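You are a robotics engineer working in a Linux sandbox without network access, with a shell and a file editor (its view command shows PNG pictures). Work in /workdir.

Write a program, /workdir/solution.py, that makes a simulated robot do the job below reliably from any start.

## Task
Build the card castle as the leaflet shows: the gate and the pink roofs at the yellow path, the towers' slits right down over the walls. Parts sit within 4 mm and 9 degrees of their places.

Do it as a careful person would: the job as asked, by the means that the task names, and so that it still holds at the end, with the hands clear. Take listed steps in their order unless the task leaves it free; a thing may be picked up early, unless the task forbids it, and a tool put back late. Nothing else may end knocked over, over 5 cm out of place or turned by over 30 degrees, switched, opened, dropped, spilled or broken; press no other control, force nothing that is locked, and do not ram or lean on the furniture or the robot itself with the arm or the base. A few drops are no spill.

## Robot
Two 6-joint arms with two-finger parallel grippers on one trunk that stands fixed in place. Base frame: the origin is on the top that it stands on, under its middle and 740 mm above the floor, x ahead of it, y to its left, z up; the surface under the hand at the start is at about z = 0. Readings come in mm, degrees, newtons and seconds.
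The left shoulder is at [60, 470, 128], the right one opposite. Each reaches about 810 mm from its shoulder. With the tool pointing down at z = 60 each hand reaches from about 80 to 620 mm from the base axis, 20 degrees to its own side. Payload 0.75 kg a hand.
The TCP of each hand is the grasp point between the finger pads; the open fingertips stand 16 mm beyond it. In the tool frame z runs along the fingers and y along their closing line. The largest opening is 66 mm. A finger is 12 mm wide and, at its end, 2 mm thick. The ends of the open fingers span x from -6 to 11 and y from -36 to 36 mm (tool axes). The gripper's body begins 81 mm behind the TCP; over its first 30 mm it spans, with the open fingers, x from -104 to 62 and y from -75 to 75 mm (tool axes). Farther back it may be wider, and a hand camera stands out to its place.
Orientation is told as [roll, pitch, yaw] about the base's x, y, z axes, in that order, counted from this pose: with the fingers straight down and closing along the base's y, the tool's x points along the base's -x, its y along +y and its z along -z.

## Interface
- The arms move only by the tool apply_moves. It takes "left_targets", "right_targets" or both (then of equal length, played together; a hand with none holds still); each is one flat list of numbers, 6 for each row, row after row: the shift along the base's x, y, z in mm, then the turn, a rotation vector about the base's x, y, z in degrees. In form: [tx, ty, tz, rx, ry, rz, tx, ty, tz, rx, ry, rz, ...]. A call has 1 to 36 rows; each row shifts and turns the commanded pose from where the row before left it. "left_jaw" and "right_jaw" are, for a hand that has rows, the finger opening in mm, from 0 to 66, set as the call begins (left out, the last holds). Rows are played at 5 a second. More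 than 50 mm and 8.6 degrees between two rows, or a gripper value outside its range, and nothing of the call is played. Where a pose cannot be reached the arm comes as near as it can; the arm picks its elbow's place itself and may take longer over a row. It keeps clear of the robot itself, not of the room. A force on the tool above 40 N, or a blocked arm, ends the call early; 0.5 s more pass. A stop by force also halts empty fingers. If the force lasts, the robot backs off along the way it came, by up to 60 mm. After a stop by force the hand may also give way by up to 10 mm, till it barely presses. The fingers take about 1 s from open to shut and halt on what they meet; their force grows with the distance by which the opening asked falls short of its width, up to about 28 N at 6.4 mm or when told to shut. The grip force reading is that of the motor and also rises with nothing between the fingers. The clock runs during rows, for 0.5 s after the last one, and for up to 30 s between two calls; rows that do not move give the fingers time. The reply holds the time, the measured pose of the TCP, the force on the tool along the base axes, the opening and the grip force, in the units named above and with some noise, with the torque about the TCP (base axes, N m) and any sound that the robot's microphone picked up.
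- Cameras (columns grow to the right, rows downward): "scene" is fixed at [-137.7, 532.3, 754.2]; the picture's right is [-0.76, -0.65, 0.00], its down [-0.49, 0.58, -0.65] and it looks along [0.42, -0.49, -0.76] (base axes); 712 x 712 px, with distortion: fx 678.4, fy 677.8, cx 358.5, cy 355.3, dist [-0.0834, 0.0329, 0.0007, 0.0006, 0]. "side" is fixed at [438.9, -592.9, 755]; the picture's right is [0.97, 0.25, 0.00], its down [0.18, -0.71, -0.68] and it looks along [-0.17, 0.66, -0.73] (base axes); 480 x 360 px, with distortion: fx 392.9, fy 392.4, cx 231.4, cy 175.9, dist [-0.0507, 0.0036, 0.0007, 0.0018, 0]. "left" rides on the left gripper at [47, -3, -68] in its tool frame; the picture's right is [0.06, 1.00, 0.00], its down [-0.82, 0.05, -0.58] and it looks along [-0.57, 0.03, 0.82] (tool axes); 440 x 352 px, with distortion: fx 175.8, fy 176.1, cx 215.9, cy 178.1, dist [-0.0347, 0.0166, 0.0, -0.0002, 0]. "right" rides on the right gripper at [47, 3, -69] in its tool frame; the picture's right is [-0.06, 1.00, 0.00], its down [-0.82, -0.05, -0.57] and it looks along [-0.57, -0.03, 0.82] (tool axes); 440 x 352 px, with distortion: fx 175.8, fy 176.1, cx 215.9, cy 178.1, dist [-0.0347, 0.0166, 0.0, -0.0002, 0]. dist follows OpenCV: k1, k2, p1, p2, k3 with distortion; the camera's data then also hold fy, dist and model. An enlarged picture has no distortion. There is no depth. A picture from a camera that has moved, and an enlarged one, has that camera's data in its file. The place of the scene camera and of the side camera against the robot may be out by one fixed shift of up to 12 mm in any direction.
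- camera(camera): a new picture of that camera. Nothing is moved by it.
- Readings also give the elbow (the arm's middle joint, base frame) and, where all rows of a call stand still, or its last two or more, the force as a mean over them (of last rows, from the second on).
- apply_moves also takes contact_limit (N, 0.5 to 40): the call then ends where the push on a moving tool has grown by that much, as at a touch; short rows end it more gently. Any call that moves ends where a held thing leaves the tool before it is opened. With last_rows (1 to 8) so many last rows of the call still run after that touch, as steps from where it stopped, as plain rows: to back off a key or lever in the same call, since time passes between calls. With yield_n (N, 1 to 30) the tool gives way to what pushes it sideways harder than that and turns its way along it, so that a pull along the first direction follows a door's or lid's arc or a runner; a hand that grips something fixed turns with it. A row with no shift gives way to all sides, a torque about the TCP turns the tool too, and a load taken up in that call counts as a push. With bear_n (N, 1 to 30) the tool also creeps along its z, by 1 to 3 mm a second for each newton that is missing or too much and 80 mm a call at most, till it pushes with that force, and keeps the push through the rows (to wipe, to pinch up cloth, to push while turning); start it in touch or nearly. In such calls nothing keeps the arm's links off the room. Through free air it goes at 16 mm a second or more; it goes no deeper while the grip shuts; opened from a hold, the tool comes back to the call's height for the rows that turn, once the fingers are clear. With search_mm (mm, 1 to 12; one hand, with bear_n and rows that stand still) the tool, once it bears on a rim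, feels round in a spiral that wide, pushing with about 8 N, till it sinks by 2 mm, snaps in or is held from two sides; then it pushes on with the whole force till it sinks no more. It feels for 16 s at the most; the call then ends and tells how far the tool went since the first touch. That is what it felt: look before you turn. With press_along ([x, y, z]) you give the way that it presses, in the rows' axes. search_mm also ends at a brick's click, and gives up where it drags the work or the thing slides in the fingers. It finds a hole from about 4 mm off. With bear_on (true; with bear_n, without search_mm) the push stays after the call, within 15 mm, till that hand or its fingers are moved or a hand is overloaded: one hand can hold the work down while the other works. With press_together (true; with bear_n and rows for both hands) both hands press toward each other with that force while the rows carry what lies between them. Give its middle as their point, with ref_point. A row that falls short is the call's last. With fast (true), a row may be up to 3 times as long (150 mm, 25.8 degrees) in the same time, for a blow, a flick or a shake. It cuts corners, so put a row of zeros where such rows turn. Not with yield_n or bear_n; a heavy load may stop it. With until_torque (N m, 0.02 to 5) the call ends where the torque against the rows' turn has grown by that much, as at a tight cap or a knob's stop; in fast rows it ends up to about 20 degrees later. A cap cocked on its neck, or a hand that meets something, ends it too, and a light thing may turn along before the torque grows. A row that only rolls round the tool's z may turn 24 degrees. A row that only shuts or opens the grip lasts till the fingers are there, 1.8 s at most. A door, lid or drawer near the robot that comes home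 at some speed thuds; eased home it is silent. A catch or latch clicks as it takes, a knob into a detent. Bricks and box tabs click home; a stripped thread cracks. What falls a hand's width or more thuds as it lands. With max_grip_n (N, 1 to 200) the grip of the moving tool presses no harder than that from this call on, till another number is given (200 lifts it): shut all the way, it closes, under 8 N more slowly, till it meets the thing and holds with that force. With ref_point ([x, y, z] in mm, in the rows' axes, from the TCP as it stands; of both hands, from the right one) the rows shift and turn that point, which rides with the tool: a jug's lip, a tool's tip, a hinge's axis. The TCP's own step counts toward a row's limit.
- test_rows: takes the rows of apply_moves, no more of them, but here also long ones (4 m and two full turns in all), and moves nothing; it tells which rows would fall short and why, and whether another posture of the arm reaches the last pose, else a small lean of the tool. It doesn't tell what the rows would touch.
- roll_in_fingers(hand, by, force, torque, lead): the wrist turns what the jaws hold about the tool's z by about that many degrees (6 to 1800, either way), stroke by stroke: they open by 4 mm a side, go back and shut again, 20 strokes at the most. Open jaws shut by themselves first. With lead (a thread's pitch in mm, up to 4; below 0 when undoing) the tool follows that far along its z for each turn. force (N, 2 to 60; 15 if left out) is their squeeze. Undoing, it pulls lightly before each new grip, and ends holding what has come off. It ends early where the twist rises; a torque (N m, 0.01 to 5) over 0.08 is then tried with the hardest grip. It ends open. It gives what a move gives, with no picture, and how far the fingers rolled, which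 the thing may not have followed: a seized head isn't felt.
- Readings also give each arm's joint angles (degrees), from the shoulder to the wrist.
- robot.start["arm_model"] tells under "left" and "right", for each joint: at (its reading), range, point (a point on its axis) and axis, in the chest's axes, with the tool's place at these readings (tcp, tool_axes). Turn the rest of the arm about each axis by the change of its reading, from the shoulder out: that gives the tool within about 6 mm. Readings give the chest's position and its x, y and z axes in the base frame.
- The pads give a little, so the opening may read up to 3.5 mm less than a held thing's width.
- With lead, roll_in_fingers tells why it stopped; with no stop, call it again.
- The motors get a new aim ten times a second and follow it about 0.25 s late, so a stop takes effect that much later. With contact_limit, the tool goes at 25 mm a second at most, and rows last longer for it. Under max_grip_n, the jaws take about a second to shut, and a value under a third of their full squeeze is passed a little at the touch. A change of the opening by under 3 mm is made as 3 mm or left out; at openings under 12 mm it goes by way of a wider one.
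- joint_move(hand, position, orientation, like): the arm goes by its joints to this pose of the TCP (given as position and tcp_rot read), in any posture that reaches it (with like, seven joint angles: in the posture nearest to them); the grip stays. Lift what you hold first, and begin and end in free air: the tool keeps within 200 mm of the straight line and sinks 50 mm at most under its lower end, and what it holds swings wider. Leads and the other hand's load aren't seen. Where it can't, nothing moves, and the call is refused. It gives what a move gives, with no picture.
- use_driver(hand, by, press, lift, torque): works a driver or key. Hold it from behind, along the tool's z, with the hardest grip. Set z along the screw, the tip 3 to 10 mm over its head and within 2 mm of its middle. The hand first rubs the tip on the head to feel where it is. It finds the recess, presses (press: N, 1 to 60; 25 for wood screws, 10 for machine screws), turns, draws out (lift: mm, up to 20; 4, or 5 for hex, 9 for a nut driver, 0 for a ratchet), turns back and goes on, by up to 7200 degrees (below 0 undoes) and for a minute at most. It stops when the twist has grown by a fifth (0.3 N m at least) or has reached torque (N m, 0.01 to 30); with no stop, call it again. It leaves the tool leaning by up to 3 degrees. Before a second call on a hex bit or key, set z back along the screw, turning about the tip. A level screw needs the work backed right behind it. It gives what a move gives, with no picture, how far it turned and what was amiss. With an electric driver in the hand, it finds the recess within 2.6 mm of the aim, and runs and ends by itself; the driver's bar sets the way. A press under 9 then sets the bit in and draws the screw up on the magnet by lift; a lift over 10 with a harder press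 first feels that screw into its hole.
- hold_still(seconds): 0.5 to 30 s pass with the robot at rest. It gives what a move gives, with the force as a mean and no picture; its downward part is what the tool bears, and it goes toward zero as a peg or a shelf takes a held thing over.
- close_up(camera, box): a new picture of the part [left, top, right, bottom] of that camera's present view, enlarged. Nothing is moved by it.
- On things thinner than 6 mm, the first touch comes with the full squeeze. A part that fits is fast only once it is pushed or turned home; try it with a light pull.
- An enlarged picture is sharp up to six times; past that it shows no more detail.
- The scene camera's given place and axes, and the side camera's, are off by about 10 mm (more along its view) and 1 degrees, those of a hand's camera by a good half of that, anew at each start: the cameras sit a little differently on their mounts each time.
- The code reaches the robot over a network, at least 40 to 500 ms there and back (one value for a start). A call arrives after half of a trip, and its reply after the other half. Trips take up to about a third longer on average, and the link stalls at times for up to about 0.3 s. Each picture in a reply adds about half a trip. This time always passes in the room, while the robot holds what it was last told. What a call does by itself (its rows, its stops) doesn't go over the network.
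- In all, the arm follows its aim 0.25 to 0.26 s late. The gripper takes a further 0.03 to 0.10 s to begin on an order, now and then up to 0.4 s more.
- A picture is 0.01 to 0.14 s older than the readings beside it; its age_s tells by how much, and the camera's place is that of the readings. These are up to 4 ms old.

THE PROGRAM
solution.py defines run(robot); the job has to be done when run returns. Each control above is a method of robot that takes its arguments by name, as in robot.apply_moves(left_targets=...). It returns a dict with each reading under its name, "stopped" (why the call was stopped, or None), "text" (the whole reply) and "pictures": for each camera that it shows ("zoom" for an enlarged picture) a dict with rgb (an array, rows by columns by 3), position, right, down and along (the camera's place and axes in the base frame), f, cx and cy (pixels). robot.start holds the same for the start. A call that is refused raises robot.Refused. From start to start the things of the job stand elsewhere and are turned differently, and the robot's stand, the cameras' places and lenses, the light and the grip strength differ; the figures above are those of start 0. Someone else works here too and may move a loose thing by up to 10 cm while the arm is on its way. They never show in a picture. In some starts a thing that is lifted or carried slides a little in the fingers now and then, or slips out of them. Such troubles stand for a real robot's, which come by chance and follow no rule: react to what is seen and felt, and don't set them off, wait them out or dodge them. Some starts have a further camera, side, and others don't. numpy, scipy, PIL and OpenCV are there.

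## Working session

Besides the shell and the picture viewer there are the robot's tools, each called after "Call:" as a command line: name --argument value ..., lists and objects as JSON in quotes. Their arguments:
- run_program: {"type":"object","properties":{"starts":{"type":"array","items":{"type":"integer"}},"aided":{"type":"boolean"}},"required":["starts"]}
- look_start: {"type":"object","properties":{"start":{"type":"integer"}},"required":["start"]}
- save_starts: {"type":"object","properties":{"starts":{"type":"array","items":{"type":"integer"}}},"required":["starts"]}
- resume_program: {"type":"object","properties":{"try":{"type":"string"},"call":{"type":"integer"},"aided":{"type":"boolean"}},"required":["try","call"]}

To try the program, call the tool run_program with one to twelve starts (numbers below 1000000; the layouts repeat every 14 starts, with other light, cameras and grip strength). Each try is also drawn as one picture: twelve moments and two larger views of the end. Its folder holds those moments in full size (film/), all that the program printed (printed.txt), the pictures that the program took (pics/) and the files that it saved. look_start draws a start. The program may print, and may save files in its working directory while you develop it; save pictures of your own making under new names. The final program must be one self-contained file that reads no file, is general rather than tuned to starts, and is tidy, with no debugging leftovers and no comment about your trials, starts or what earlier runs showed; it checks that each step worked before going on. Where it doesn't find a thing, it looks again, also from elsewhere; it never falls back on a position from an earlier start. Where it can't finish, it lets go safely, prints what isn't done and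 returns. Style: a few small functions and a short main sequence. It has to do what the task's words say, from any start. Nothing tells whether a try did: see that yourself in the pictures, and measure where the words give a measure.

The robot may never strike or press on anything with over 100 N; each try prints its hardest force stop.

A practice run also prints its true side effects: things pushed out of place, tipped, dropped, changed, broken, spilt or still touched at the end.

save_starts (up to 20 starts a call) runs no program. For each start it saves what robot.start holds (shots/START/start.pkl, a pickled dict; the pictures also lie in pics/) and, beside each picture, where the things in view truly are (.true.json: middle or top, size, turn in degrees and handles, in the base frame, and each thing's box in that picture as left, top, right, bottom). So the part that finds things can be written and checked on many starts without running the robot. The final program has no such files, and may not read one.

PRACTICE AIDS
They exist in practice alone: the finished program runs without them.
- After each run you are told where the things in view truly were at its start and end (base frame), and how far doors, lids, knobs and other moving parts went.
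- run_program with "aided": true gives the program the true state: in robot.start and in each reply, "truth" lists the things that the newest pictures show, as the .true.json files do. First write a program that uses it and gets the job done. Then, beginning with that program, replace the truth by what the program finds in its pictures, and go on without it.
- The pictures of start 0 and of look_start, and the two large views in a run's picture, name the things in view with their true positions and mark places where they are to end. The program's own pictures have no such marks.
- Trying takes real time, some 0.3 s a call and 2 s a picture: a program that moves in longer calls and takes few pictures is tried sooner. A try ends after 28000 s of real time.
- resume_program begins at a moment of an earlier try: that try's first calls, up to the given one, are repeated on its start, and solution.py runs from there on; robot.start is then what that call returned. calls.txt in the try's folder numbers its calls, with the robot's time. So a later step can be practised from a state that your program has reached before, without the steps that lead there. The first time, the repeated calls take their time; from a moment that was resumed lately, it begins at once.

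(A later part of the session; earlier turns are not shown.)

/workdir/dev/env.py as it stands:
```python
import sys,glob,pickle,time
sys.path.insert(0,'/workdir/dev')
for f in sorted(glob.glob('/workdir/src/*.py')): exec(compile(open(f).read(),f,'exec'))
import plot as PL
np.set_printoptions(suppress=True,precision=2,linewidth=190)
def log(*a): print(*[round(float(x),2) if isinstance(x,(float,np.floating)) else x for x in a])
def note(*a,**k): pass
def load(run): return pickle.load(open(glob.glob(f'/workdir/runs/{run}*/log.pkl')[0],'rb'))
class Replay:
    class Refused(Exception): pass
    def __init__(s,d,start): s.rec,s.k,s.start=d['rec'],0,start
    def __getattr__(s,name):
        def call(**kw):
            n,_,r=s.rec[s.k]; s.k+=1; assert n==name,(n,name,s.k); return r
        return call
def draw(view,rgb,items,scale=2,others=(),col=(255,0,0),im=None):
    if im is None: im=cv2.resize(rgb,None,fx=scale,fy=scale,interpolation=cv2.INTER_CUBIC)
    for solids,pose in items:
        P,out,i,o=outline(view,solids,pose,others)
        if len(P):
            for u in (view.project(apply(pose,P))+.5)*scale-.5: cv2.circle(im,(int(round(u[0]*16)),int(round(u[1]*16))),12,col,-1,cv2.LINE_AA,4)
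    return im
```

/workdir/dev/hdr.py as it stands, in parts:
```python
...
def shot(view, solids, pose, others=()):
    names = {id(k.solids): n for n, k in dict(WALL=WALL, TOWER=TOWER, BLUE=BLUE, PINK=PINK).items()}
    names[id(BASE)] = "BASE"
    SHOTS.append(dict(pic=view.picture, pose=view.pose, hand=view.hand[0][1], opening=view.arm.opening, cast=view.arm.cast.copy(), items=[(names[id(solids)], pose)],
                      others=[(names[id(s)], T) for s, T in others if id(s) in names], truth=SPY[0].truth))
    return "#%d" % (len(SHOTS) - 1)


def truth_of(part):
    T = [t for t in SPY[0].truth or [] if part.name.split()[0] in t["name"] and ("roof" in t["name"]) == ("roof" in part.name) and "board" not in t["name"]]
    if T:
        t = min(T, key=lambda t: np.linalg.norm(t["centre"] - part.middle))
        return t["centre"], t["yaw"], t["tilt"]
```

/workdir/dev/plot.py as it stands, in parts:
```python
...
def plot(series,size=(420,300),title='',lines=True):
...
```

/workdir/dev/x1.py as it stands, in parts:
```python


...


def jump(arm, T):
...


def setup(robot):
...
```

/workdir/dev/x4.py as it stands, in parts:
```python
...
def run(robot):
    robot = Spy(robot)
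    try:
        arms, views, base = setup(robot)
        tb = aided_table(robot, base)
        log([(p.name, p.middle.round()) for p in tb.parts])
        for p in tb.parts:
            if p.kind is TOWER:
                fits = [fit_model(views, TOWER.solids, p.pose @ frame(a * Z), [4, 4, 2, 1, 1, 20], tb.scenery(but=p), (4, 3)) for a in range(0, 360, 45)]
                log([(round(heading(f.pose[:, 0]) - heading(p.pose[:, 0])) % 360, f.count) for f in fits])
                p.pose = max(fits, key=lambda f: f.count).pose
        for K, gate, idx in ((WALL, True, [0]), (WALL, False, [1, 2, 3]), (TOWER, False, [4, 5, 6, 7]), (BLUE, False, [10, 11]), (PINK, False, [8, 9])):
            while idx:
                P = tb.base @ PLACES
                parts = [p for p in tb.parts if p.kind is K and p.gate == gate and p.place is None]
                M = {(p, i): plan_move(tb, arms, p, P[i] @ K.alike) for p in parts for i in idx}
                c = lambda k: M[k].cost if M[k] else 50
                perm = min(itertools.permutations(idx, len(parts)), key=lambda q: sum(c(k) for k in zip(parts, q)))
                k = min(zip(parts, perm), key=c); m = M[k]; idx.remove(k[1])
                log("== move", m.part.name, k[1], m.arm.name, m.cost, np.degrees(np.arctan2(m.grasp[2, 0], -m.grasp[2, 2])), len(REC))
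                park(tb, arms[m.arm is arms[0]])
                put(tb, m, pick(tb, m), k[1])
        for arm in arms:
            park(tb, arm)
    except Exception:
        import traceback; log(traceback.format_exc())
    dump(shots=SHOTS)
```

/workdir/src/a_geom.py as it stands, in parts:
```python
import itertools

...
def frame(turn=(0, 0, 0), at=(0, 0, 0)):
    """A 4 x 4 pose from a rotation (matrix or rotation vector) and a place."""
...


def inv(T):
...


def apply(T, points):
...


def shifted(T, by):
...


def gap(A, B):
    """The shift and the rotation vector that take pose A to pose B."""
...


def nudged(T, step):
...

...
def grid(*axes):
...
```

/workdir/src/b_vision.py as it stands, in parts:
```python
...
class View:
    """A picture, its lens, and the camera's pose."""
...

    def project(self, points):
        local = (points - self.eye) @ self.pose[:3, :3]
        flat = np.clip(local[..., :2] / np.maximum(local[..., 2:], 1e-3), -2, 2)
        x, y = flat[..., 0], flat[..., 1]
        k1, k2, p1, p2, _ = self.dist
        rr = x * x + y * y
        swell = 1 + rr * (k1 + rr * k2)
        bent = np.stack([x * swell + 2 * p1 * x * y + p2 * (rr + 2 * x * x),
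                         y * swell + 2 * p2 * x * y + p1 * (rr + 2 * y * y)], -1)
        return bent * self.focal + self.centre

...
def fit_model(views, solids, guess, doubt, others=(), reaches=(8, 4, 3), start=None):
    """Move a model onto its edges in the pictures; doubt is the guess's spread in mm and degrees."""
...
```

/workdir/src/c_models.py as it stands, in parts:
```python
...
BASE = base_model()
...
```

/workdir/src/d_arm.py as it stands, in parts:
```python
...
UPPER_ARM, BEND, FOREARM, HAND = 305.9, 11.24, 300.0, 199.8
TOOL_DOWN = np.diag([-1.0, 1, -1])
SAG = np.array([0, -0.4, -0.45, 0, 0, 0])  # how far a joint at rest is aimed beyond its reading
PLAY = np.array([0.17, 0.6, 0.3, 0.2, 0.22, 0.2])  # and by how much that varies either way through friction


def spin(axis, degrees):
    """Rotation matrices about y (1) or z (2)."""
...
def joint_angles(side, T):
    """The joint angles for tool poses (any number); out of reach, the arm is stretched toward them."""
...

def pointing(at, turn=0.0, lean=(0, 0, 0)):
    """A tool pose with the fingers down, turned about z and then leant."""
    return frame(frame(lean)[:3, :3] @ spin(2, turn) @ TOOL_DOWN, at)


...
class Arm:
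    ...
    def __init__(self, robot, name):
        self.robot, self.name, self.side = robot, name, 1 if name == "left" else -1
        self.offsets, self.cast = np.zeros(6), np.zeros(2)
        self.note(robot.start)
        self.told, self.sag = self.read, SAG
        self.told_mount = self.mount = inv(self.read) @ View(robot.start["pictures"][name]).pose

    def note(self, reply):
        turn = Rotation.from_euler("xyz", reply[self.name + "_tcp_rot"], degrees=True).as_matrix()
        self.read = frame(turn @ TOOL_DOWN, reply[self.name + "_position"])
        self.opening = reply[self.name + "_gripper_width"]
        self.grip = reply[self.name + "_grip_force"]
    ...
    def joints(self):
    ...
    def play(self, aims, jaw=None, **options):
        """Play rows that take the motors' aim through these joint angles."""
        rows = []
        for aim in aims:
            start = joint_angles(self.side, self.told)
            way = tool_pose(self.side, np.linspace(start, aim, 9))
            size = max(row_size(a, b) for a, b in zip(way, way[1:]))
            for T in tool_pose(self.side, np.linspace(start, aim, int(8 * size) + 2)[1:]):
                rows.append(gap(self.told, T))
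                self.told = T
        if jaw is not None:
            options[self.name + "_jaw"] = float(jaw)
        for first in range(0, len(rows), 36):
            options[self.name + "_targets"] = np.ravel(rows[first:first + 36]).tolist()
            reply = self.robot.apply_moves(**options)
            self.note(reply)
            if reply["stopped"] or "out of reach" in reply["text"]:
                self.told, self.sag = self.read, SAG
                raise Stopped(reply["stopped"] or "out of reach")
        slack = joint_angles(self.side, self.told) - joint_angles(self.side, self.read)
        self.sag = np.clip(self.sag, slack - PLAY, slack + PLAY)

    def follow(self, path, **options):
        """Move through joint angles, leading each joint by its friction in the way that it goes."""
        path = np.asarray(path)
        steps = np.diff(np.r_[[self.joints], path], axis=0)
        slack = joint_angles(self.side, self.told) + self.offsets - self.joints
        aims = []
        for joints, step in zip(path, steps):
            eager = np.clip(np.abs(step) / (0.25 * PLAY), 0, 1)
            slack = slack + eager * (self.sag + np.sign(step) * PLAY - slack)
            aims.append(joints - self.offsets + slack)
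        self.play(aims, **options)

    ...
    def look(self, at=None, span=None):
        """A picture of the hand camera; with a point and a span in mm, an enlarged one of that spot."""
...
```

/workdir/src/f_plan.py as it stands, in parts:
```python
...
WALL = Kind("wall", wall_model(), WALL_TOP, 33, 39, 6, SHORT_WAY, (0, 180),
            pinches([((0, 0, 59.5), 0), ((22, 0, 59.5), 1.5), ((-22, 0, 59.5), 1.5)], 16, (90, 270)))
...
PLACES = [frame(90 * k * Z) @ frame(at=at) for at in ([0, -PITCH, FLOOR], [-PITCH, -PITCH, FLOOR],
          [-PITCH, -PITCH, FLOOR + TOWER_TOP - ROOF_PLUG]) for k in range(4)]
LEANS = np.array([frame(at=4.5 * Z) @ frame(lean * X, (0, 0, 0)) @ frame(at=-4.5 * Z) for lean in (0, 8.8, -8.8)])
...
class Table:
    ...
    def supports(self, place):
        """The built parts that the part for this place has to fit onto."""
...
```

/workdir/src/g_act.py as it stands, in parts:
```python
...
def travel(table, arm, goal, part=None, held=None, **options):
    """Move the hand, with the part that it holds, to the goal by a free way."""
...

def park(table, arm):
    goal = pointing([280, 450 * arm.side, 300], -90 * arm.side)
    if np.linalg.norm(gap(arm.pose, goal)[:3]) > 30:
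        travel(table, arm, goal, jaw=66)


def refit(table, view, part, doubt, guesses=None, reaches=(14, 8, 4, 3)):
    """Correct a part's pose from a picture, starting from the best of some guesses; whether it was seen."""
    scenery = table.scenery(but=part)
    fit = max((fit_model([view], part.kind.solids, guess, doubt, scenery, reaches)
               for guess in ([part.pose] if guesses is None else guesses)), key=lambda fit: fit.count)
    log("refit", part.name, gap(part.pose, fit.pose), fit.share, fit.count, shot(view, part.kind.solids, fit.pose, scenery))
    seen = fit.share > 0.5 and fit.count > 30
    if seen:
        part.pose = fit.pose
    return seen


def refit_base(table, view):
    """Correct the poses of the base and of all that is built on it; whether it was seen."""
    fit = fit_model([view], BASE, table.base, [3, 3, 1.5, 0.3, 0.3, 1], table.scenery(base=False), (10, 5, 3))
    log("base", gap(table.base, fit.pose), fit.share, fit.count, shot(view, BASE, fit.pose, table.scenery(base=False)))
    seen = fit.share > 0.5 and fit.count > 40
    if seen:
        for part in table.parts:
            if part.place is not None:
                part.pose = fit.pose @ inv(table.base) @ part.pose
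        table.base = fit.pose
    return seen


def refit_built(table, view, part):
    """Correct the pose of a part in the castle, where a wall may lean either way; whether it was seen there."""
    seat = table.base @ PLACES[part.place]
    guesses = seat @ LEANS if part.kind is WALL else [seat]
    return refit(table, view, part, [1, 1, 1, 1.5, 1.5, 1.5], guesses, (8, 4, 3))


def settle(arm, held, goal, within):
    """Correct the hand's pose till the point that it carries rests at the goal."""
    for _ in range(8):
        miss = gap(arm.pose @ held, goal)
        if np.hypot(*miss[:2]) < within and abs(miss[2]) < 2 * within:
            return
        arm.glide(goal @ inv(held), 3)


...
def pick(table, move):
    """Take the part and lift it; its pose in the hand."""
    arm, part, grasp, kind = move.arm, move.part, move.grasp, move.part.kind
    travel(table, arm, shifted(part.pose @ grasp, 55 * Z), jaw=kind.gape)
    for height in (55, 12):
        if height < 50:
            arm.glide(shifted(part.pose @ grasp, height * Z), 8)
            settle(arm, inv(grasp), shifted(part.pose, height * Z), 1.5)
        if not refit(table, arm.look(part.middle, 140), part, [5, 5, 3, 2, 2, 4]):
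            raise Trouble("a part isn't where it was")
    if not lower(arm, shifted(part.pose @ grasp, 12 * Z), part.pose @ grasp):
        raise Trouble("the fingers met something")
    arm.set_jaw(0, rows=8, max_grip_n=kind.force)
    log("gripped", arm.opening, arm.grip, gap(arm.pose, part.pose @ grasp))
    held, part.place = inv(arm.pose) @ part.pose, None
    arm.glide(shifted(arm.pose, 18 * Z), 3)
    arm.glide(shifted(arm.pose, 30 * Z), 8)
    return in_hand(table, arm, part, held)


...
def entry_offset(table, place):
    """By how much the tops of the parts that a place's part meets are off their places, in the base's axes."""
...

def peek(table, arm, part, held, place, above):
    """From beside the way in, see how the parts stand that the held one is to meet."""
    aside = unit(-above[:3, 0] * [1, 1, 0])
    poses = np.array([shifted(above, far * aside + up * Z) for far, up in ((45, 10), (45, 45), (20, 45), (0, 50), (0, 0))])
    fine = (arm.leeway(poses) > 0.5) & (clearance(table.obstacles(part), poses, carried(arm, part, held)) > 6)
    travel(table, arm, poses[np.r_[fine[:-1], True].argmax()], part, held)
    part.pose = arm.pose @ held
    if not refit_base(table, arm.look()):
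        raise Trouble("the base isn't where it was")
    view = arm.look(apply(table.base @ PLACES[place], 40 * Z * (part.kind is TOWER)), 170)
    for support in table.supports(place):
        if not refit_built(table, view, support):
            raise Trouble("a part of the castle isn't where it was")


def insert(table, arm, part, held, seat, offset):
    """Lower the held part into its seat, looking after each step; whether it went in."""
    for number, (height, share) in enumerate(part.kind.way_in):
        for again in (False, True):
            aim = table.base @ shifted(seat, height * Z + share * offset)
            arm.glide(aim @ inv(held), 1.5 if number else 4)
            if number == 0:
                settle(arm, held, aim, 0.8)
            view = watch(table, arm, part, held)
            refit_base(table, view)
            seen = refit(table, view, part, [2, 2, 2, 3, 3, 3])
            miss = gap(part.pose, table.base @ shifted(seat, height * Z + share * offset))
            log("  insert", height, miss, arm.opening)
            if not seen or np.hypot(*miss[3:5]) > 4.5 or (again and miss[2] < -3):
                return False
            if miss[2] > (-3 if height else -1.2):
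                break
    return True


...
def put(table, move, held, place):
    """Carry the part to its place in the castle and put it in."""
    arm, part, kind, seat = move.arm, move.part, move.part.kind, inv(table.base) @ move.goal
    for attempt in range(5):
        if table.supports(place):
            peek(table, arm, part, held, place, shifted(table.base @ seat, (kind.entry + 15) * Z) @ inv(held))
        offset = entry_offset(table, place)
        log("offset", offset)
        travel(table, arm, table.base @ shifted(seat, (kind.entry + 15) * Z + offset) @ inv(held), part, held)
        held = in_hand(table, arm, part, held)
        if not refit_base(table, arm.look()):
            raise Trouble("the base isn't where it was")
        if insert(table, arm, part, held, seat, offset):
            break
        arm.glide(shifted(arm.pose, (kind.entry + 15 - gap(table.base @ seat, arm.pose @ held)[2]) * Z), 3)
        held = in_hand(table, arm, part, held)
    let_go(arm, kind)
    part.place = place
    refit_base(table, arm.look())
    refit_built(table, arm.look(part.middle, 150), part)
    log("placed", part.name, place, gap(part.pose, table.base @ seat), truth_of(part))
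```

View /tmp/a.png

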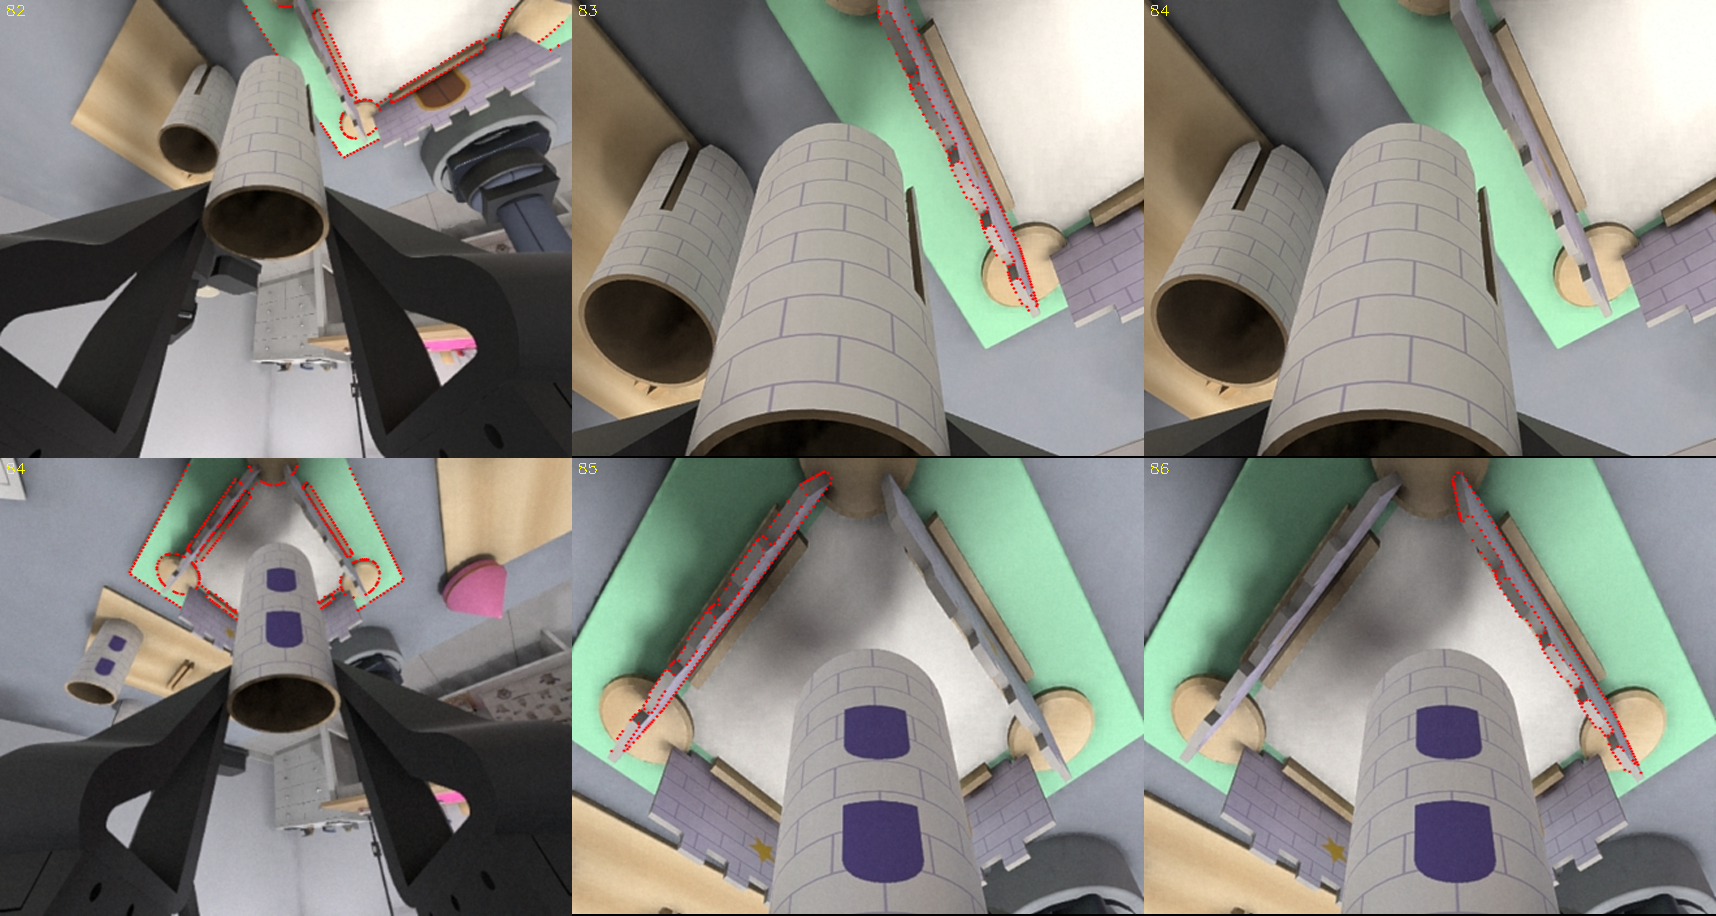

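```bash
cd /workdir; cat > dev/fr.py <<'E'
exec(open('/workdir/dev/env.py').read())
def moves(run):
    d=load(run); out=[]
    def rd(r,n): return frame(Rotation.from_euler("xyz",r[n+"_tcp_rot"],degrees=True).as_matrix()@TOOL_DOWN,r[n+"_position"])
    told={n:rd(d['start'],n) for n in('left','right')}; last=dict(told); 
    for name,kw,r in d['rec']:
        if name!='apply_moves': continue
        n='left' if 'left_targets' in kw else 'right'; s=1 if n=='left' else -1
        rows=np.reshape(kw[n+'_targets'],(-1,6)); t0=told[n]
        for row in rows: told[n]=nudged(told[n],row)
        R=rd(r,n)
        if r['stopped']: told[n]=R
        else: out.append((s,joint_angles(s,last[n]),joint_angles(s,R),joint_angles(s,t0),joint_angles(s,told[n]),len(rows),r[n+'_gripper_width']))
        last[n]=R
    return out
if __name__=='__main__':
  ims=[]
  for run in('015_start6','015_start9'):
    M=moves(run); q0,q1,t0,t1=(np.array([m[k] for m in M]) for k in(1,2,3,4)); side=np.array([m[0] for m in M]); small=np.abs(q1-q0).max(1)<4
    arm1=UPPER_ARM*np.sin(np.radians(q1[:,1]+BEND))+FOREARM*np.sin(np.radians(q1[:,1]+q1[:,2]))
    for j in range(5):
        up=small&(q1[:,j]-q0[:,j]>.06)&(side>0); dn=small&(q1[:,j]-q0[:,j]<-.06)&(side>0); st=small&(np.abs(q1[:,j]-q0[:,j])<=.06)&(side>0)
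        ims.append(PL.plot([(arm1[k],(t1-q1)[k,j]) for k in(up,dn,st) if k.any()],size=(380,300),title=f'{run} j{j}',lines=False))
  PL.grid(ims,5,'/tmp/a.png')
E
python3 dev/fr.py
```

```text
(no output)
```

View /tmp/a.png

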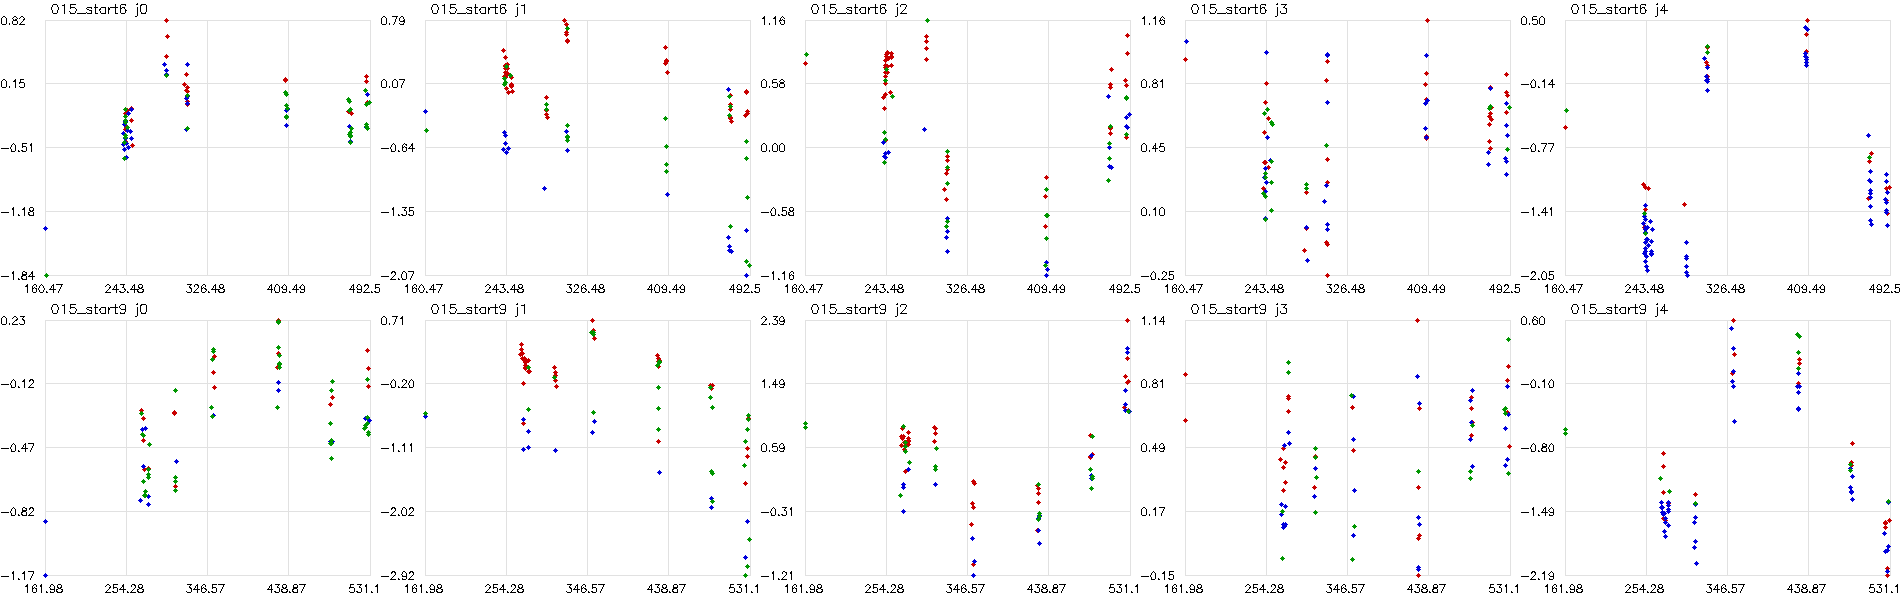

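```bash
cd /workdir; python3 - <<'E'
p='/workdir/src/d_arm.py'; s=open(p).read()
s=s.replace('''PLAY = np.array([0.17, 0.6, 0.3, 0.2, 0.22, 0.2])  # and by how much that varies either way through friction
''','')
s=s.replace('''def pointing(''','''def friction(joints):
    """By how many degrees each joint trails its aim; at the shoulder that grows with the reach."""
    reach = UPPER_ARM * np.sin(np.radians(joints[1] + BEND)) + FOREARM * np.sin(np.radians(joints[1] + joints[2]))
    return np.array([0.17, max(0.3, 0.0016 * reach), 0.3, 0.2, 0.22, 0.2])


def pointing(''')
s=s.replace('''        self.sag = np.clip(self.sag, slack - PLAY, slack + PLAY)''','''        self.sag = np.clip(self.sag, slack - friction(self.joints), slack + friction(self.joints))''')
s=s.replace('''            eager = np.clip(np.abs(step) / (0.25 * PLAY), 0, 1)
            slack = slack + eager * (self.sag + np.sign(step) * PLAY - slack)''','''            eager = np.clip(np.abs(step) / (0.25 * friction(joints)), 0, 1)
            slack = slack + eager * (self.sag + np.sign(step) * friction(joints) - slack)''')
s=s.replace('''        self.told_mount = self.mount = inv(self.read) @ View(robot.start["pictures"][name]).pose
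''','''        self.told_mount = self.mount = inv(self.read) @ View(robot.start["pictures"][name]).pose
        with contextlib.suppress(robot.Refused):  # aim the motors at the pose that is read
            self.note(robot.joint_move(hand=name, position=robot.start[name + "_position"],
                                       orientation=robot.start[name + "_tcp_rot"],
                                       like=robot.start[name + "_joint angles"]))
''')
open(p,'w').write(s)
p='/workdir/src/a_geom.py'; s=open(p).read()
s=s.replace('import itertools','import contextlib\nimport itertools')
open(p,'w').write(s)
p='/workdir/src/g_act.py'; s=open(p).read()
a=s.index('def park('); b=s.index('def settle')
s=s[:a]+'''def park(table, arm):
    """Take the open hand out of the other's way, to where its camera sees the castle from a corner."""
    turn = -125 * arm.side
    goal = pointing([350, 280 * arm.side, 270], turn, -30 * spin(2, turn) @ Y)
    if np.linalg.norm(gap(arm.pose, goal)[:3]) > 30:
        travel(table, arm, goal, jaw=66)


def refit(table, views, part, doubt, guesses=None, reaches=(14, 8, 4, 3)):
    """Correct a part's pose from pictures, starting from the best of some guesses; whether it was seen."""
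    scenery = table.scenery(but=part)
    fits = [fit_model(views, part.kind.solids, guess, doubt, scenery, reaches)
            for guess in ([part.pose] if guesses is None else guesses)]
    fit = max(fits, key=lambda fit: fit.count)
    log("refit", part.name, gap(part.pose, fit.pose), fit.share, [int(f.count) for f in fits][:3], *[shot(view, part.kind.solids, fit.pose, scenery) for view in views])
    seen = fit.share > 0.5 and fit.count > 30
    if seen:
        part.pose = fit.pose
    return seen


def refit_base(table, view, doubt=(3, 3, 1.5, 0.3, 0.3, 1)):
    """Correct the poses of the base and of all that is built on it; whether it was seen."""
    fit = fit_model([view], BASE, table.base, doubt, table.scenery(base=False), (10, 5, 3))
    log("base", gap(table.base, fit.pose), fit.share, fit.count, shot(view, BASE, fit.pose, table.scenery(base=False)))
    seen = fit.share > 0.5 and fit.count > 40
    if seen:
        for part in table.parts:
            if part.place is not None:
                part.pose = fit.pose @ inv(table.base) @ part.pose
        table.base = fit.pose
    return seen


def refit_built(table, views, part):
    """Correct the pose of a part in the castle, where a wall may lean either way; whether it was seen there."""
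    seat = table.base @ PLACES[part.place]
    guesses = seat @ LEANS if part.kind is WALL else [seat]
    return refit(table, views, part, [1, 1, 1, 1.5, 1.5, 1.5], guesses, (5, 3))


def inspect(table, arms):
    """Look at the castle with both parked hands and see how its parts stand."""
    views, bases = [], []
    for arm in arms:
        park(table, arm)
    for arm in arms:
        view = arm.look(apply(table.base, 50 * Z), 280)
        if refit_base(table, view, (6, 6, 4, 1, 1, 1.5)):
            views.append(view)
            bases.append(table.base)
    for view, base in zip(views, bases):
        view.move(table.base @ inv(base))
    for part in table.parts:
        if part.place is not None:
            refit_built(table, views, part)
            log("   built", part.name, part.place, gap(PLACES[part.place], inv(table.base) @ part.pose), truth_of(part))


'''+s[b:]
a=s.index('def peek('); b=s.index('def insert')
s=s[:a]+s[b:]
s=s.replace('refit(table, arm.look(part.middle, 140), part','refit(table, [arm.look(part.middle, 140)], part').replace('refit(table, view, part','refit(table, [view], part')
s=s.replace('''        if table.supports(place):
            peek(table, arm, part, held, place, shifted(table.base @ seat, (kind.entry + 15) * Z) @ inv(held))
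''','')
s=s.replace('''    refit_base(table, arm.look())
    refit_built(table, arm.look(part.middle, 150), part)
    log("placed", part.name, place, gap(part.pose, table.base @ seat), truth_of(part))
''','')
s=s.replace('''        for again in (False, True):
''','''        for push in range(3):
''').replace("(again and miss[2] < -3)","(push == 2 and miss[2] < -3)")
s=s.replace('''        if insert(table, arm, part, held, seat, offset):''','''        view = arm.look(apply(table.base @ seat, kind.entry * Z), 110)
        for support in table.supports(place):
            refit(table, [view], support, [1, 1, 1, 1, 1, 1], reaches=(8, 4, 3))
        offset = entry_offset(table, place)
        log("offset", offset)
        if insert(table, arm, part, held, seat, offset):''')
open(p,'w').write(s)
p='/workdir/src/b_vision.py'; s=open(p).read()
s=s.replace('''    def project(self''','''    def move(self, change):
        self.pose, self.hand = change @ self.pose, [(solids, change @ pose) for solids, pose in self.hand]

    def project(self''')
open(p,'w').write(s)
p='/workdir/dev/x4.py'; s=open(p).read()
s=s.replace("put(tb, m, pick(tb, m), k[1])\n","put(tb, m, pick(tb, m), k[1]); inspect(tb, arms)\n")
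open(p,'w').write(s)
E
python3 - <<'E'
exec(open('/workdir/dev/env.py').read())
for side in(1,-1):
    turn=-125*side; g=pointing([350,280*side,270],turn,-30*spin(2,turn)@Y); print(g,joint_angles(side,g))
E
dev/mk.sh dev/x1.py dev/x4.py
```

```text
[[  0.5    0.82  -0.29 350.  ]
 [  0.71  -0.57  -0.41 280.  ]
 [ -0.5    0.    -0.87 270.  ]
 [  0.     0.     0.     1.  ]] [-17.3    0.87  86.08 -29.07 101.41 103.95]
[[   0.5    -0.82   -0.29  350.  ]
 [  -0.71   -0.57    0.41 -280.  ]
 [  -0.5    -0.     -0.87  270.  ]
 [   0.      0.      0.      1.  ]] [  17.3     0.87   86.08   29.07  101.41 -103.95]
1141 solution.py
```

Call:
run_program --starts '[6,9]' --aided true

```text
start 6: the program ran to its end; ended at 582 s after 430 calls; force stops 0; side effects: ca tower2 is still touched; picture: runs/016_start6/film.png
truly, at the start (base frame, mm): castle base middle [166.0, 26.0, 10.0], turned -90.0 degrees; gate wall middle [74.0, 264.0, 38.0], turned -90.0 degrees; slit tower middle [217.0, 312.0, 54.0], turned 156.0 degrees; pink tower roof middle [20.0, -148.0, 39.0], turned -84.0 degrees; castle wall middle [119.0, 264.0, 38.0], turned -90.0 degrees; slit tower middle [209.0, 192.0, 54.0], turned -135.0 degrees; pink tower roof middle [140.0, -248.0, 39.0], turned 82.0 degrees; castle wall middle [164.0, 264.0, 38.0], turned -90.0 degrees; slit tower middle [258.0, -146.0, 54.0], turned 157.0 degrees; blue tower roof middle [16.0, -285.0, 36.0], turned 112.0 degrees; castle wall middle [29.0, 265.0, 38.0], turned -90.0 degrees; slit tower middle [256.0, -259.0, 54.0], turned -142.0 degrees; blue tower roof middle [153.0, -163.0, 39.0], turned 82.0 degrees; tower board middle [147.0, -205.0, 3.0], turned -98.0 degrees; coin chute middle [330.0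, -645.0, 46.0], turned 180.0 degrees; wall board middle [144.0, 264.0, 10.0], turned -90.0 degrees
truly, at the end (base frame, mm): castle base middle [166.0, 26.0, 10.0], turned -90.0 degrees; gate wall middle [101.0, 27.0, 44.0], turned -91.0 degrees; slit tower middle [231.0, 90.0, 60.0], turned 179.0 degrees; pink tower roof middle [20.0, -148.0, 39.0], turned -84.0 degrees; castle wall middle [167.0, 91.0, 44.0], turned 0.0 degrees; slit tower middle [102.0, 91.0, 60.0], turned -91.0 degrees; pink tower roof middle [140.0, -248.0, 39.0], turned 82.0 degrees; castle wall middle [231.0, 25.0, 44.0], turned -91.0 degrees; slit tower middle [97.0, -45.0, 181.0], turned -89.0 degrees; blue tower roof middle [16.0, -285.0, 36.0], turned 112.0 degrees; castle wall middle [166.0, -39.0, 44.0], turned -1.0 degrees; slit tower middle [231.0, -40.0, 60.0], turned 92.0 degrees; blue tower roof middle [153.0, -163.0, 39.0], turned 82.0 degrees; tower board middle [147.0, -205.0, 3.0], turned -98.0 degrees; castle leaflet middle [455.0, 47.0, 133.0], turned -78.0 degrees; wall board middle [144.0, 264.0, 10.0], turned -90.0 degrees

start 9: the program ran to its end; ended at 719 s after 631 calls; force stops 0; side effects: none; picture: runs/016_start9/film.png
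truly, at the start (base frame, mm): castle base middle [181.0, 2.0, 10.0], turned -93.0 degrees; gate wall middle [87.0, 210.0, 38.0], turned -87.0 degrees; slit tower middle [198.0, 372.0, 48.0], turned -21.0 degrees; pink tower roof middle [21.0, -141.0, 39.0], turned 20.0 degrees; castle wall middle [132.0, 213.0, 38.0], turned -87.0 degrees; slit tower middle [265.0, 186.0, 54.0], turned 48.0 degrees; pink tower roof middle [136.0, -275.0, 39.0], turned 81.0 degrees; castle wall middle [177.0, 215.0, 38.0], turned -87.0 degrees; slit tower middle [275.0, -210.0, 54.0], turned 21.0 degrees; blue tower roof middle [-17.0, -263.0, 36.0], turned 0.0 degrees; castle wall middle [42.0, 208.0, 38.0], turned -87.0 degrees; slit tower middle [213.0, -270.0, 54.0], turned -101.0 degrees; blue tower roof middle [150.0, -190.0, 39.0], turned 81.0 degrees; coin chute middle [330.0, -645.0, 46.0], turned -180.0 degrees; tower board middle [143.0, -232.0, 3.0], turned -99.0 degrees; wall board middle [157.0, 214.0, 10.0], turned -87.0 degrees
truly, at the end (base frame, mm): castle base middle [170.0, 8.0, 10.0], turned -89.0 degrees; gate wall middle [105.0, 6.0, 44.0], turned -89.0 degrees; slit tower middle [302.0, 81.0, 28.0], turned -32.0 degrees; pink tower roof middle [21.0, -141.0, 39.0], turned 20.0 degrees; castle wall middle [231.0, 8.0, 44.0], turned 91.0 degrees; slit tower middle [104.0, 72.0, 60.0], turned -90.0 degrees; pink tower roof middle [136.0, -275.0, 39.0], turned 81.0 degrees; castle wall middle [169.0, 73.0, 44.0], turned 1.0 degrees; slit tower middle [336.0, 10.0, 22.0], turned -123.0 degrees; blue tower roof middle [-17.0, -263.0, 36.0], turned 0.0 degrees; castle wall middle [170.0, -58.0, 44.0], turned 1.0 degrees; slit tower middle [106.0, -58.0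, 60.0], turned 1.0 degrees; blue tower roof middle [305.0, -64.0, 17.0], turned 62.0 degrees; tower board middle [143.0, -232.0, 3.0], turned -99.0 degrees; wall board middle [157.0, 214.0, 10.0], turned -87.0 degrees; castle leaflet middle [503.0, -87.0, 133.0], turned -76.0 degrees
```

```bash
cd /workdir; sed -n '/== move tower/,$p' runs/016_start6/log.txt | grep -v " base \[\|refit tower" | cut -c1-130 | head -90; tail -12 runs/016_start6/log.txt | cut -c1-130
```

```text
  134 == move tower 7 left 0.01 -20.0 200
  140 gripped 43.2 4.0 [ 0.34  0.51  1.66  0.03 -0.11 -0.09]
  143 offset [-0.01 -7.4   0.  ]
  146 refit wall [0. 0. 0. 0. 0. 0.] 0.0 [0] #95
  146 refit wall [ 0.59  0.05 -0.25 -0.4   0.24 -0.09] 0.65 [80] #96
  146 offset [-0.01 -6.61  0.  ]
  149   insert 68 [ 0.63 -2.04  0.08 -0.25 -0.   -0.04] 43.2
  151   insert 62 [ 2.53 -1.24  0.19 -0.18 -0.12 -0.  ] 43.2
  152   insert 57 [ 0.07 -1.23  1.15 -0.17 -0.17  0.05] 43.2
  154   insert 53 [ 0.25 -0.94  2.92  0.05  0.07  0.31] 43.2
  155   insert 50 [ 1.01 -0.74 -0.02 -0.05 -0.09  0.1 ] 43.2
  156   insert 47 [ 1.51 -2.08  1.74 -0.19 -0.15 -0.07] 43.2
  158   insert 42 [ 1.77 -1.08  1.13  0.09 -0.64 -0.04] 43.2
  159   insert 36 [-1.61  0.47 -0.89  0.65 -0.47  0.16] 43.2
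  161   insert 27 [ 0.86 -2.31  1.43  0.05 -0.67 -0.3 ] 43.2
  163   insert 18 [ 0.68 -1.28  1.23  0.21 -0.74  0.05] 43.2
  165   insert 9 [ 1.33 -0.88  1.65  0.26 -0.81 -0.14] 43.2
  166   insert 5 [ 0.32 -0.25  1.17  0.27 -0.45 -0.15] 43.2
  167   insert 2 [ 0.01  1.05 -0.63  0.52 -0.41  0.15] 43.2
  169   insert 0 [ 1.07 -0.39  0.43  0.07 -0.09  0.14] 43.2
  172 refit gate [ 0.11 -0.07  0.08 -0.08  0.11  0.01] 0.82 [179, 53, 78] #127 #128
  172    built gate 0 [-0.68  0.16  0.41 -0.22 -0.22 -0.16] ([101.0, 27.0, 44.0], -90.0, 0)
  172    built tower 7 [ 0.22  0.16  0.19 -0.14  0.24  0.29] ([231.0, 90.0, 60.0], 180.0, 0)
  172 refit wall [ 0.24 -0.1  -0.06  0.06  0.14 -0.57] 0.81 [211, 98, 64] #131 #132
  172    built wall 3 [ 0.01  0.49  0.38 -0.23  0.21 -0.51] ([167.0, 91.0, 44.0], -1.0, 0)
  172 refit wall [-1.35  0.17  0.04  0.41  9.13  0.32] 0.71 [157, 94, 82] #133 #134
  172    built wall 2 [ 0.29  0.05  0.17 -0.57  0.17  0.13] ([231.0, 25.0, 44.0], -90.0, 0)
  172 refit wall [ 0.09  0.15  0.03 -0.02  0.07  0.01] 0.8 [238, 88, 61] #135 #136
  172    built wall 1 [-0.16  0.31  0.37 -0.17 -0.28  0.17] ([166.0, -39.0, 44.0], 0.0, 0)
  172 == move tower 6 right 0.01 -20.0 256
  178 gripped 42.6 4.1 [ 1.29 -0.21  1.97 -0.   -0.48  0.1 ]
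  180 offset [-0.62  0.74  0.  ]
  187 refit wall [0. 0. 0. 0. 0. 0.] 0.0 [0] #142
  187 refit wall [-0.44  0.44  0.07  0.09  0.02  0.18] 0.7 [68] #143
  187 offset [-1.18  0.74  0.  ]
  190   insert 68 [ 0.17  0.5   0.49 -0.31 -0.06  0.13] 42.6
  191   insert 62 [ 0.19 -2.02  0.84 -0.42 -0.12  0.28] 42.6
  192   insert 57 [ 0.04 -1.91  0.92 -0.46  0.29  0.14] 42.6
  194   insert 53 [ 1.24 -0.98  1.71 -0.06 -0.13 -0.24] 42.6
  196   insert 50 [ 0.73 -1.06  0.18 -0.16 -0.1   0.18] 42.6
  197   insert 47 [-0.47  1.48  2.91  0.03  0.19  0.2 ] 42.6
  199   insert 42 [-0.05  0.15  2.38 -0.03  0.15 -0.41] 42.6
  201   insert 36 [-1.15  1.54  2.93  0.1   0.33  0.08] 42.6
  203   insert 27 [-0.34  1.23  2.3  -0.08  0.35 -0.19] 42.6
  205   insert 18 [ 0.69  0.56  2.96 -0.3  -0.02 -0.11] 42.6
  207   insert 9 [-0.05 -0.08  2.97 -0.69  0.29  0.07] 42.6
  208   insert 5 [-0.24 -0.92  1.67 -0.74  0.18  0.36] 42.6
  210   insert 2 [-0.35 -0.36  2.13 -0.75  0.46 -0.26] 42.6
  211   insert 0 [-0.46 -0.38  1.09 -0.84  0.48 -0.35] 42.6
  216 refit gate [ 0.05 -0.04  0.04  0.14 -0.26 -0.11] 0.81 [174, 52, 80] #174 #175
  216    built gate 0 [-0.64  0.21  0.44  0.03 -0.08 -0.27] ([101.0, 27.0, 44.0], -91.0, 0)
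  216    built tower 7 [ 0.24  0.32  0.67 -0.01  0.35  0.04] ([231.0, 90.0, 60.0], 180.0, 0)
  216 refit wall [ 0.04 -0.04  0.3  -0.01 -0.09 -0.04] 0.84 [209, 91, 56] #178 #179
  216    built wall 3 [ 0.05  0.54  0.68 -0.14  0.2  -0.55] ([167.0, 91.0, 44.0], -1.0, 0)
  216 refit wall [-0.22  0.24  0.13 -0.22 -0.78 -0.38] 0.8 [110, 49, 44] #180 #181
  216    built wall 2 [ 0.04 -0.17  0.3   0.21 -0.05 -0.24] ([231.0, 24.0, 44.0], -91.0, 1)
  216 refit wall [ 0.44 -0.45  0.19 -0.07 -0.21 -0.8 ] 0.83 [207, 88, 65] #182 #183
  216    built wall 1 [-0.14  0.32  0.63  0.03 -0.26 -0.44] ([166.0, -39.0, 44.0], -1.0, 0)
  216    built tower 6 [ 0.    0.29  0.71 -0.02 -0.26  1.12] ([231.0, -40.0, 60.0], 92.0, 0)
  217 == move tower 4 left 0.13 -30.0 310
  223 gripped 42.9 6.6 [ 0.35  0.07  2.54 -0.12 -0.38  0.19]
  226 offset [-0.39  0.49  0.  ]
  229 refit gate [-0.46 -0.12  0.11  0.02  0.32  0.15] 0.77 [71] #191
  229 refit wall [ 0.    0.24 -0.01 -0.23 -0.   -0.17] 1.0 [9] #192
  229 offset [-0.39  0.18  0.  ]
  234   insert 68 [ 0.09 -1.77 -0.33  0.1  -0.31 -0.22] 42.9
  235   insert 62 [-0.26 -1.33 -0.96  0.01 -0.05 -0.62] 42.9
  237   insert 57 [-0.02 -1.42 -0.49 -0.06 -0.05 -0.78] 42.9
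  238   insert 53 [ 0.26 -1.94  0.47  0.06 -0.03 -0.42] 42.9
  239   insert 50 [ 1.05 -1.06  0.72 -0.19 -0.09 -0.54] 42.9
  241   insert 47 [ 1.01 -1.24  2.4   0.03 -0.04 -0.5 ] 42.9
  242   insert 42 [-0.12 -0.43 -0.15  0.15  0.01 -0.99] 42.9
  244   insert 36 [ 0.4  -1.41  1.2  -0.01 -0.13 -0.66] 42.9
  246   insert 27 [ 0.88 -2.    1.34 -0.04 -0.2  -0.57] 42.9
  248   insert 18 [ 1.16 -1.74  1.6   0.11 -0.24 -0.26] 42.9
  250   insert 9 [ 0.81 -1.25  2.51  0.28 -0.12 -0.52] 42.9
  252   insert 5 [ 0.16 -0.99  0.19  0.11 -0.13 -0.7 ] 42.9
  254   insert 2 [-0.19  0.14 -0.98  0.14 -0.11 -0.61] 42.9
  255   insert 0 [ 0.43 -0.   -0.24  0.39 -0.29 -0.64] 42.9
  259 refit gate [ 0.45 -0.12 -0.13 -0.2  -0.1   0.49] 0.8 [146, 41, 68] #223 #224
  259    built gate 0 [-0.4   0.2   0.42 -0.18 -0.26  0.36] ([101.0, 27.0, 44.0], -90.0, 0)
  259    built tower 7 [ 0.23  0.34  0.77  0.02  0.35 -0.06] ([231.0, 90.0, 60.0], 179.0, 0)
  259 refit wall [-0.13 -0.09  0.07  0.01  0.2  -0.01] 0.76 [143, 54, 38] #227 #228
  259    built wall 3 [ 0.15  0.41  0.74 -0.35  0.21 -0.57] ([167.0, 91.0, 44.0], -1.0, 0)
  259    built tower 4 [ 0.03  0.34  0.48 -0.13  0.3   0.04] ([101.0, 91.0, 60.0], -90.0, 0)
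  260 refit wall [-0.08 -0.02 -0.19 -0.02  0.39 -0.  ] 0.76 [101, 49, 45] #231 #232
  260    built wall 2 [ 0.06 -0.26  0.11 -0.18 -0.07 -0.24] ([231.0, 24.0, 44.0], -91.0, 0)
  260 refit wall [-0.18 -0.13 -0.08  0.19  0.17  0.09] 0.81 [199, 77, 59] #233 #234
  260    built wall 1 [-0.01  0.13  0.54 -0.14 -0.08 -0.35] ([166.0, -39.0, 44.0], -1.0, 0)
  260    built tower 6 [ 0.16  0.17  0.37 -0.12 -0.16  1.05] ([231.0, -40.0, 60.0], 92.0, 0)
    travel(table, arm, table.base @ shifted(seat, (kind.entry + 15) * Z + offset) @ inv(held), part, held)
    ~~~~~~^^^^^^^^^^^^^^^^^^^^^^^^^^^^^^^^^^^^^^^^^^^^^^^^^^^^^^^^^^^^^^^^^^^^^^^^^^^^^^^^^^^^^^^^^^^^^^^^
  File "solution.py", line 832, in travel
    arm.follow(route, **options)
    ~~~~~~~~~~^^^^^^^^^^^^^^^^^^
  File "solution.py", line 524, in follow
    self.play(aims, **options)
    ~~~~~~~~~^^^^^^^^^^^^^^^^^
  File "solution.py", line 510, in play
    raise Stopped(reply["stopped"] or "out of reach")
<run_path>.Stopped: out of reach
```

```bash
cd /workdir; sed -n '/== move tower/,$p' runs/016_start9/log.txt | grep  "==\|offset\|insert\|gripped\|built tower\|built wall 2" | cut -c1-120 | head -64; python3 - <<'E'
exec(open('/workdir/dev/env.py').read())
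d=load('016_start6'); n,kw,r=d['rec'][-1]; print(r['text'][-420:]); print(r['right_position'],r['right_tcp_rot'],r['right_joint angles'])
E
```

```text
  129 == move tower 6 right 0.01 -20.0 207
  134 gripped 42.6 4.3 [ 2.39 -0.24  2.84  0.29 -0.66 -0.4 ]
  136 offset [-0.4  -0.07  0.  ]
  139 offset [-0.4  -1.03  0.  ]
  144   insert 68 [-2.39  2.59  1.54  0.15  0.37  0.53] 42.6
  145   insert 62 [-0.39  0.24 -1.93 -0.5   0.11 -0.25] 42.6
  147   insert 57 [-0.65  0.43  1.01 -0.06 -0.   -0.2 ] 42.6
  148   insert 53 [-0.67  1.27  1.45  0.1   0.08 -0.13] 42.6
  149   insert 50 [ 0.22  0.45  0.87  0.1   0.15 -0.17] 42.6
  150   insert 47 [-0.25  0.7   0.6   0.11 -0.02 -0.22] 42.8
  152   insert 42 [ 1.51  0.01 -3.1  -0.2  -2.7  -0.01] 42.8
  153   insert 42 [ 5.73  0.98  0.73  0.34 -4.64 -0.15] 42.6
  156 offset [-0.4  -1.03  0.  ]
  158 offset [-0.4  -1.03  0.  ]
  159   insert 68 [ 1.62  0.34  2.09  0.13  0.05 -0.34] 42.6
  161   insert 62 [ 1.53 -0.39  1.67  0.03 -0.01 -0.66] 42.6
  162   insert 57 [ 0.17  1.76  3.04  0.09 -0.28  0.04] 42.6
  163   insert 53 [ 2.    1.36 -0.4  -0.   -2.66  0.21] 42.6
  165   insert 50 [-2.48  1.3   1.29 -0.08  0.17  0.19] 42.6
  167 offset [-0.4  -1.03  0.  ]
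  170 offset [-0.4  -1.03  0.  ]
  173   insert 68 [-1.03  0.65  0.06 -0.05  0.17  0.12] 42.6
  174   insert 62 [-1.15  0.21 -1.12 -0.1   0.12 -0.16] 42.6
  176   insert 57 [ 0.5   0.74  1.86  0.16 -0.33 -0.19] 42.6
  177   insert 53 [ 1.61  0.46 -0.48 -0.16 -2.14  0.09] 42.6
  179   insert 50 [-1.53  1.39  2.77  0.04  0.09  0.41] 42.8
  181 offset [-0.4  -1.03  0.  ]
  183 offset [-0.4  -1.03  0.  ]
  187   insert 68 [-1.49  1.15  1.17  0.05  0.06 -0.11] 42.6
  189   insert 62 [-0.74 -0.38  1.16 -0.11  0.12 -0.12] 42.6
  190   insert 57 [-0.22 -0.96  2.5   0.16  0.03 -0.12] 42.6
  192   insert 53 [ 0.59 -0.32 -0.96 -0.4  -0.75  0.24] 42.6
  194   insert 50 [ 4.2  -0.67 -1.9  -1.14 -4.71 -0.06] 42.6
  196 offset [-0.4  -1.03  0.  ]
  198 offset [-0.4  -1.03  0.  ]
  201   insert 68 [-1.74  1.56  1.51  0.17  0.18  0.12] 42.6
  202   insert 62 [-0.05  0.34 -0.69 -0.22  0.08 -0.28] 42.6
  203   insert 57 [-0.12  1.18  0.81 -0.03  0.02 -0.3 ] 42.6
  205   insert 53 [-0.32  0.82 -0.57  0.1  -0.27 -0.23] 42.6
  206   insert 50 [ 4.4  -0.42 -1.94 -0.54 -4.79  0.3 ] 42.8
  212    built wall 2 [-0.39 -0.57  0.45 -9.23 -0.45 -0.06] ([250.0, -1.0, 44.0], 87.0, 9)
  212    built tower 6 [ 0.78 -6.91 76.61 -5.63  0.09 -0.04] ([334.0, 12.0, 22.0], -121.0, 90)
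  213 == move tower 7 left 0.01 -20.0 332
  221 gripped 42.8 5.0 [ 1.35 -0.94 -0.26 -0.09 -0.01  0.19]
  223 offset [-7.8   8.17  0.  ]
  230 offset [-7.82  8.47  0.  ]
  231   insert 68 [ 1.49 -1.59  0.73  0.02  0.02  0.42] 42.8
  232   insert 62 [ 2.09 -2.78  1.94 -0.2  -0.07 -0.31] 42.8
  234   insert 57 [-0.57  1.33 -2.83  0.51  0.3  -0.42] 42.8
  235   insert 53 [ 0.1  -0.55 -0.29  0.31  0.13 -0.44] 42.8
  237   insert 50 [-3.68  1.05 -2.91  0.28  1.06 -0.22] 42.8
  239   insert 47 [-2.89 -1.94  0.35  0.12  0.49 -0.26] 42.8
  243 offset [-7.82  8.47  0.  ]
  247 offset [-7.82  8.47  0.  ]
  250   insert 68 [ 1.77 -1.2  -0.17  0.12 -0.08  0.05] 42.6
  252   insert 62 [ 1.26 -1.14  0.01  0.07 -0.04  0.09] 42.6
  253   insert 57 [ 0.49 -0.22 -0.61  0.14  0.06  0.12] 42.6
  255   insert 53 [ 1.17 -0.75 -0.9   0.23 -1.07 -0.25] 42.6
  256   insert 50 [-1.01  0.58 -3.79  0.53 -0.56 -0.23] 42.6
  257   insert 50 [ 0.54  0.97 -3.82  0.67 -0.85 -0.2 ] 42.4
  259   insert 50 [ 3.63  1.05 -3.58  1.24 -1.77  0.3 ] 42.4
  261 offset [-7.82  8.47  0.  ]
  264 offset [-7.82  8.47  0.  ]
  267   insert 68 [ 0.88 -0.59  1.43 -0.03  0.09  0.08] 42.4
t_grip_force: 6.0
right_joint angles: [76.7, 9.6, 0.0, 83.1, 17.4, 83.0, -76.2]
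right_elbow: [85.0, -364.0, 414.1]
right hand out of reach, approached as far as the arm can: row 5 (row 5: the arm would meet the robot's body; short by 6.0 mm and 6.0 degrees)
right joints allow a turn about the tool's z of: [250.0, -90.0]
chest position: [0.0, -0.1, 128.0]
chest axes: [[1.0, 0.0, 0.0], [0.0, 1.0, 0.0], [0.0, 0.0, 1.0]]
[99.7, -43.7, 209.6] [0.3, -17.9, 151.3] [76.7, 9.6, 0.0, 83.1, 17.4, 83.0, -76.2]
```

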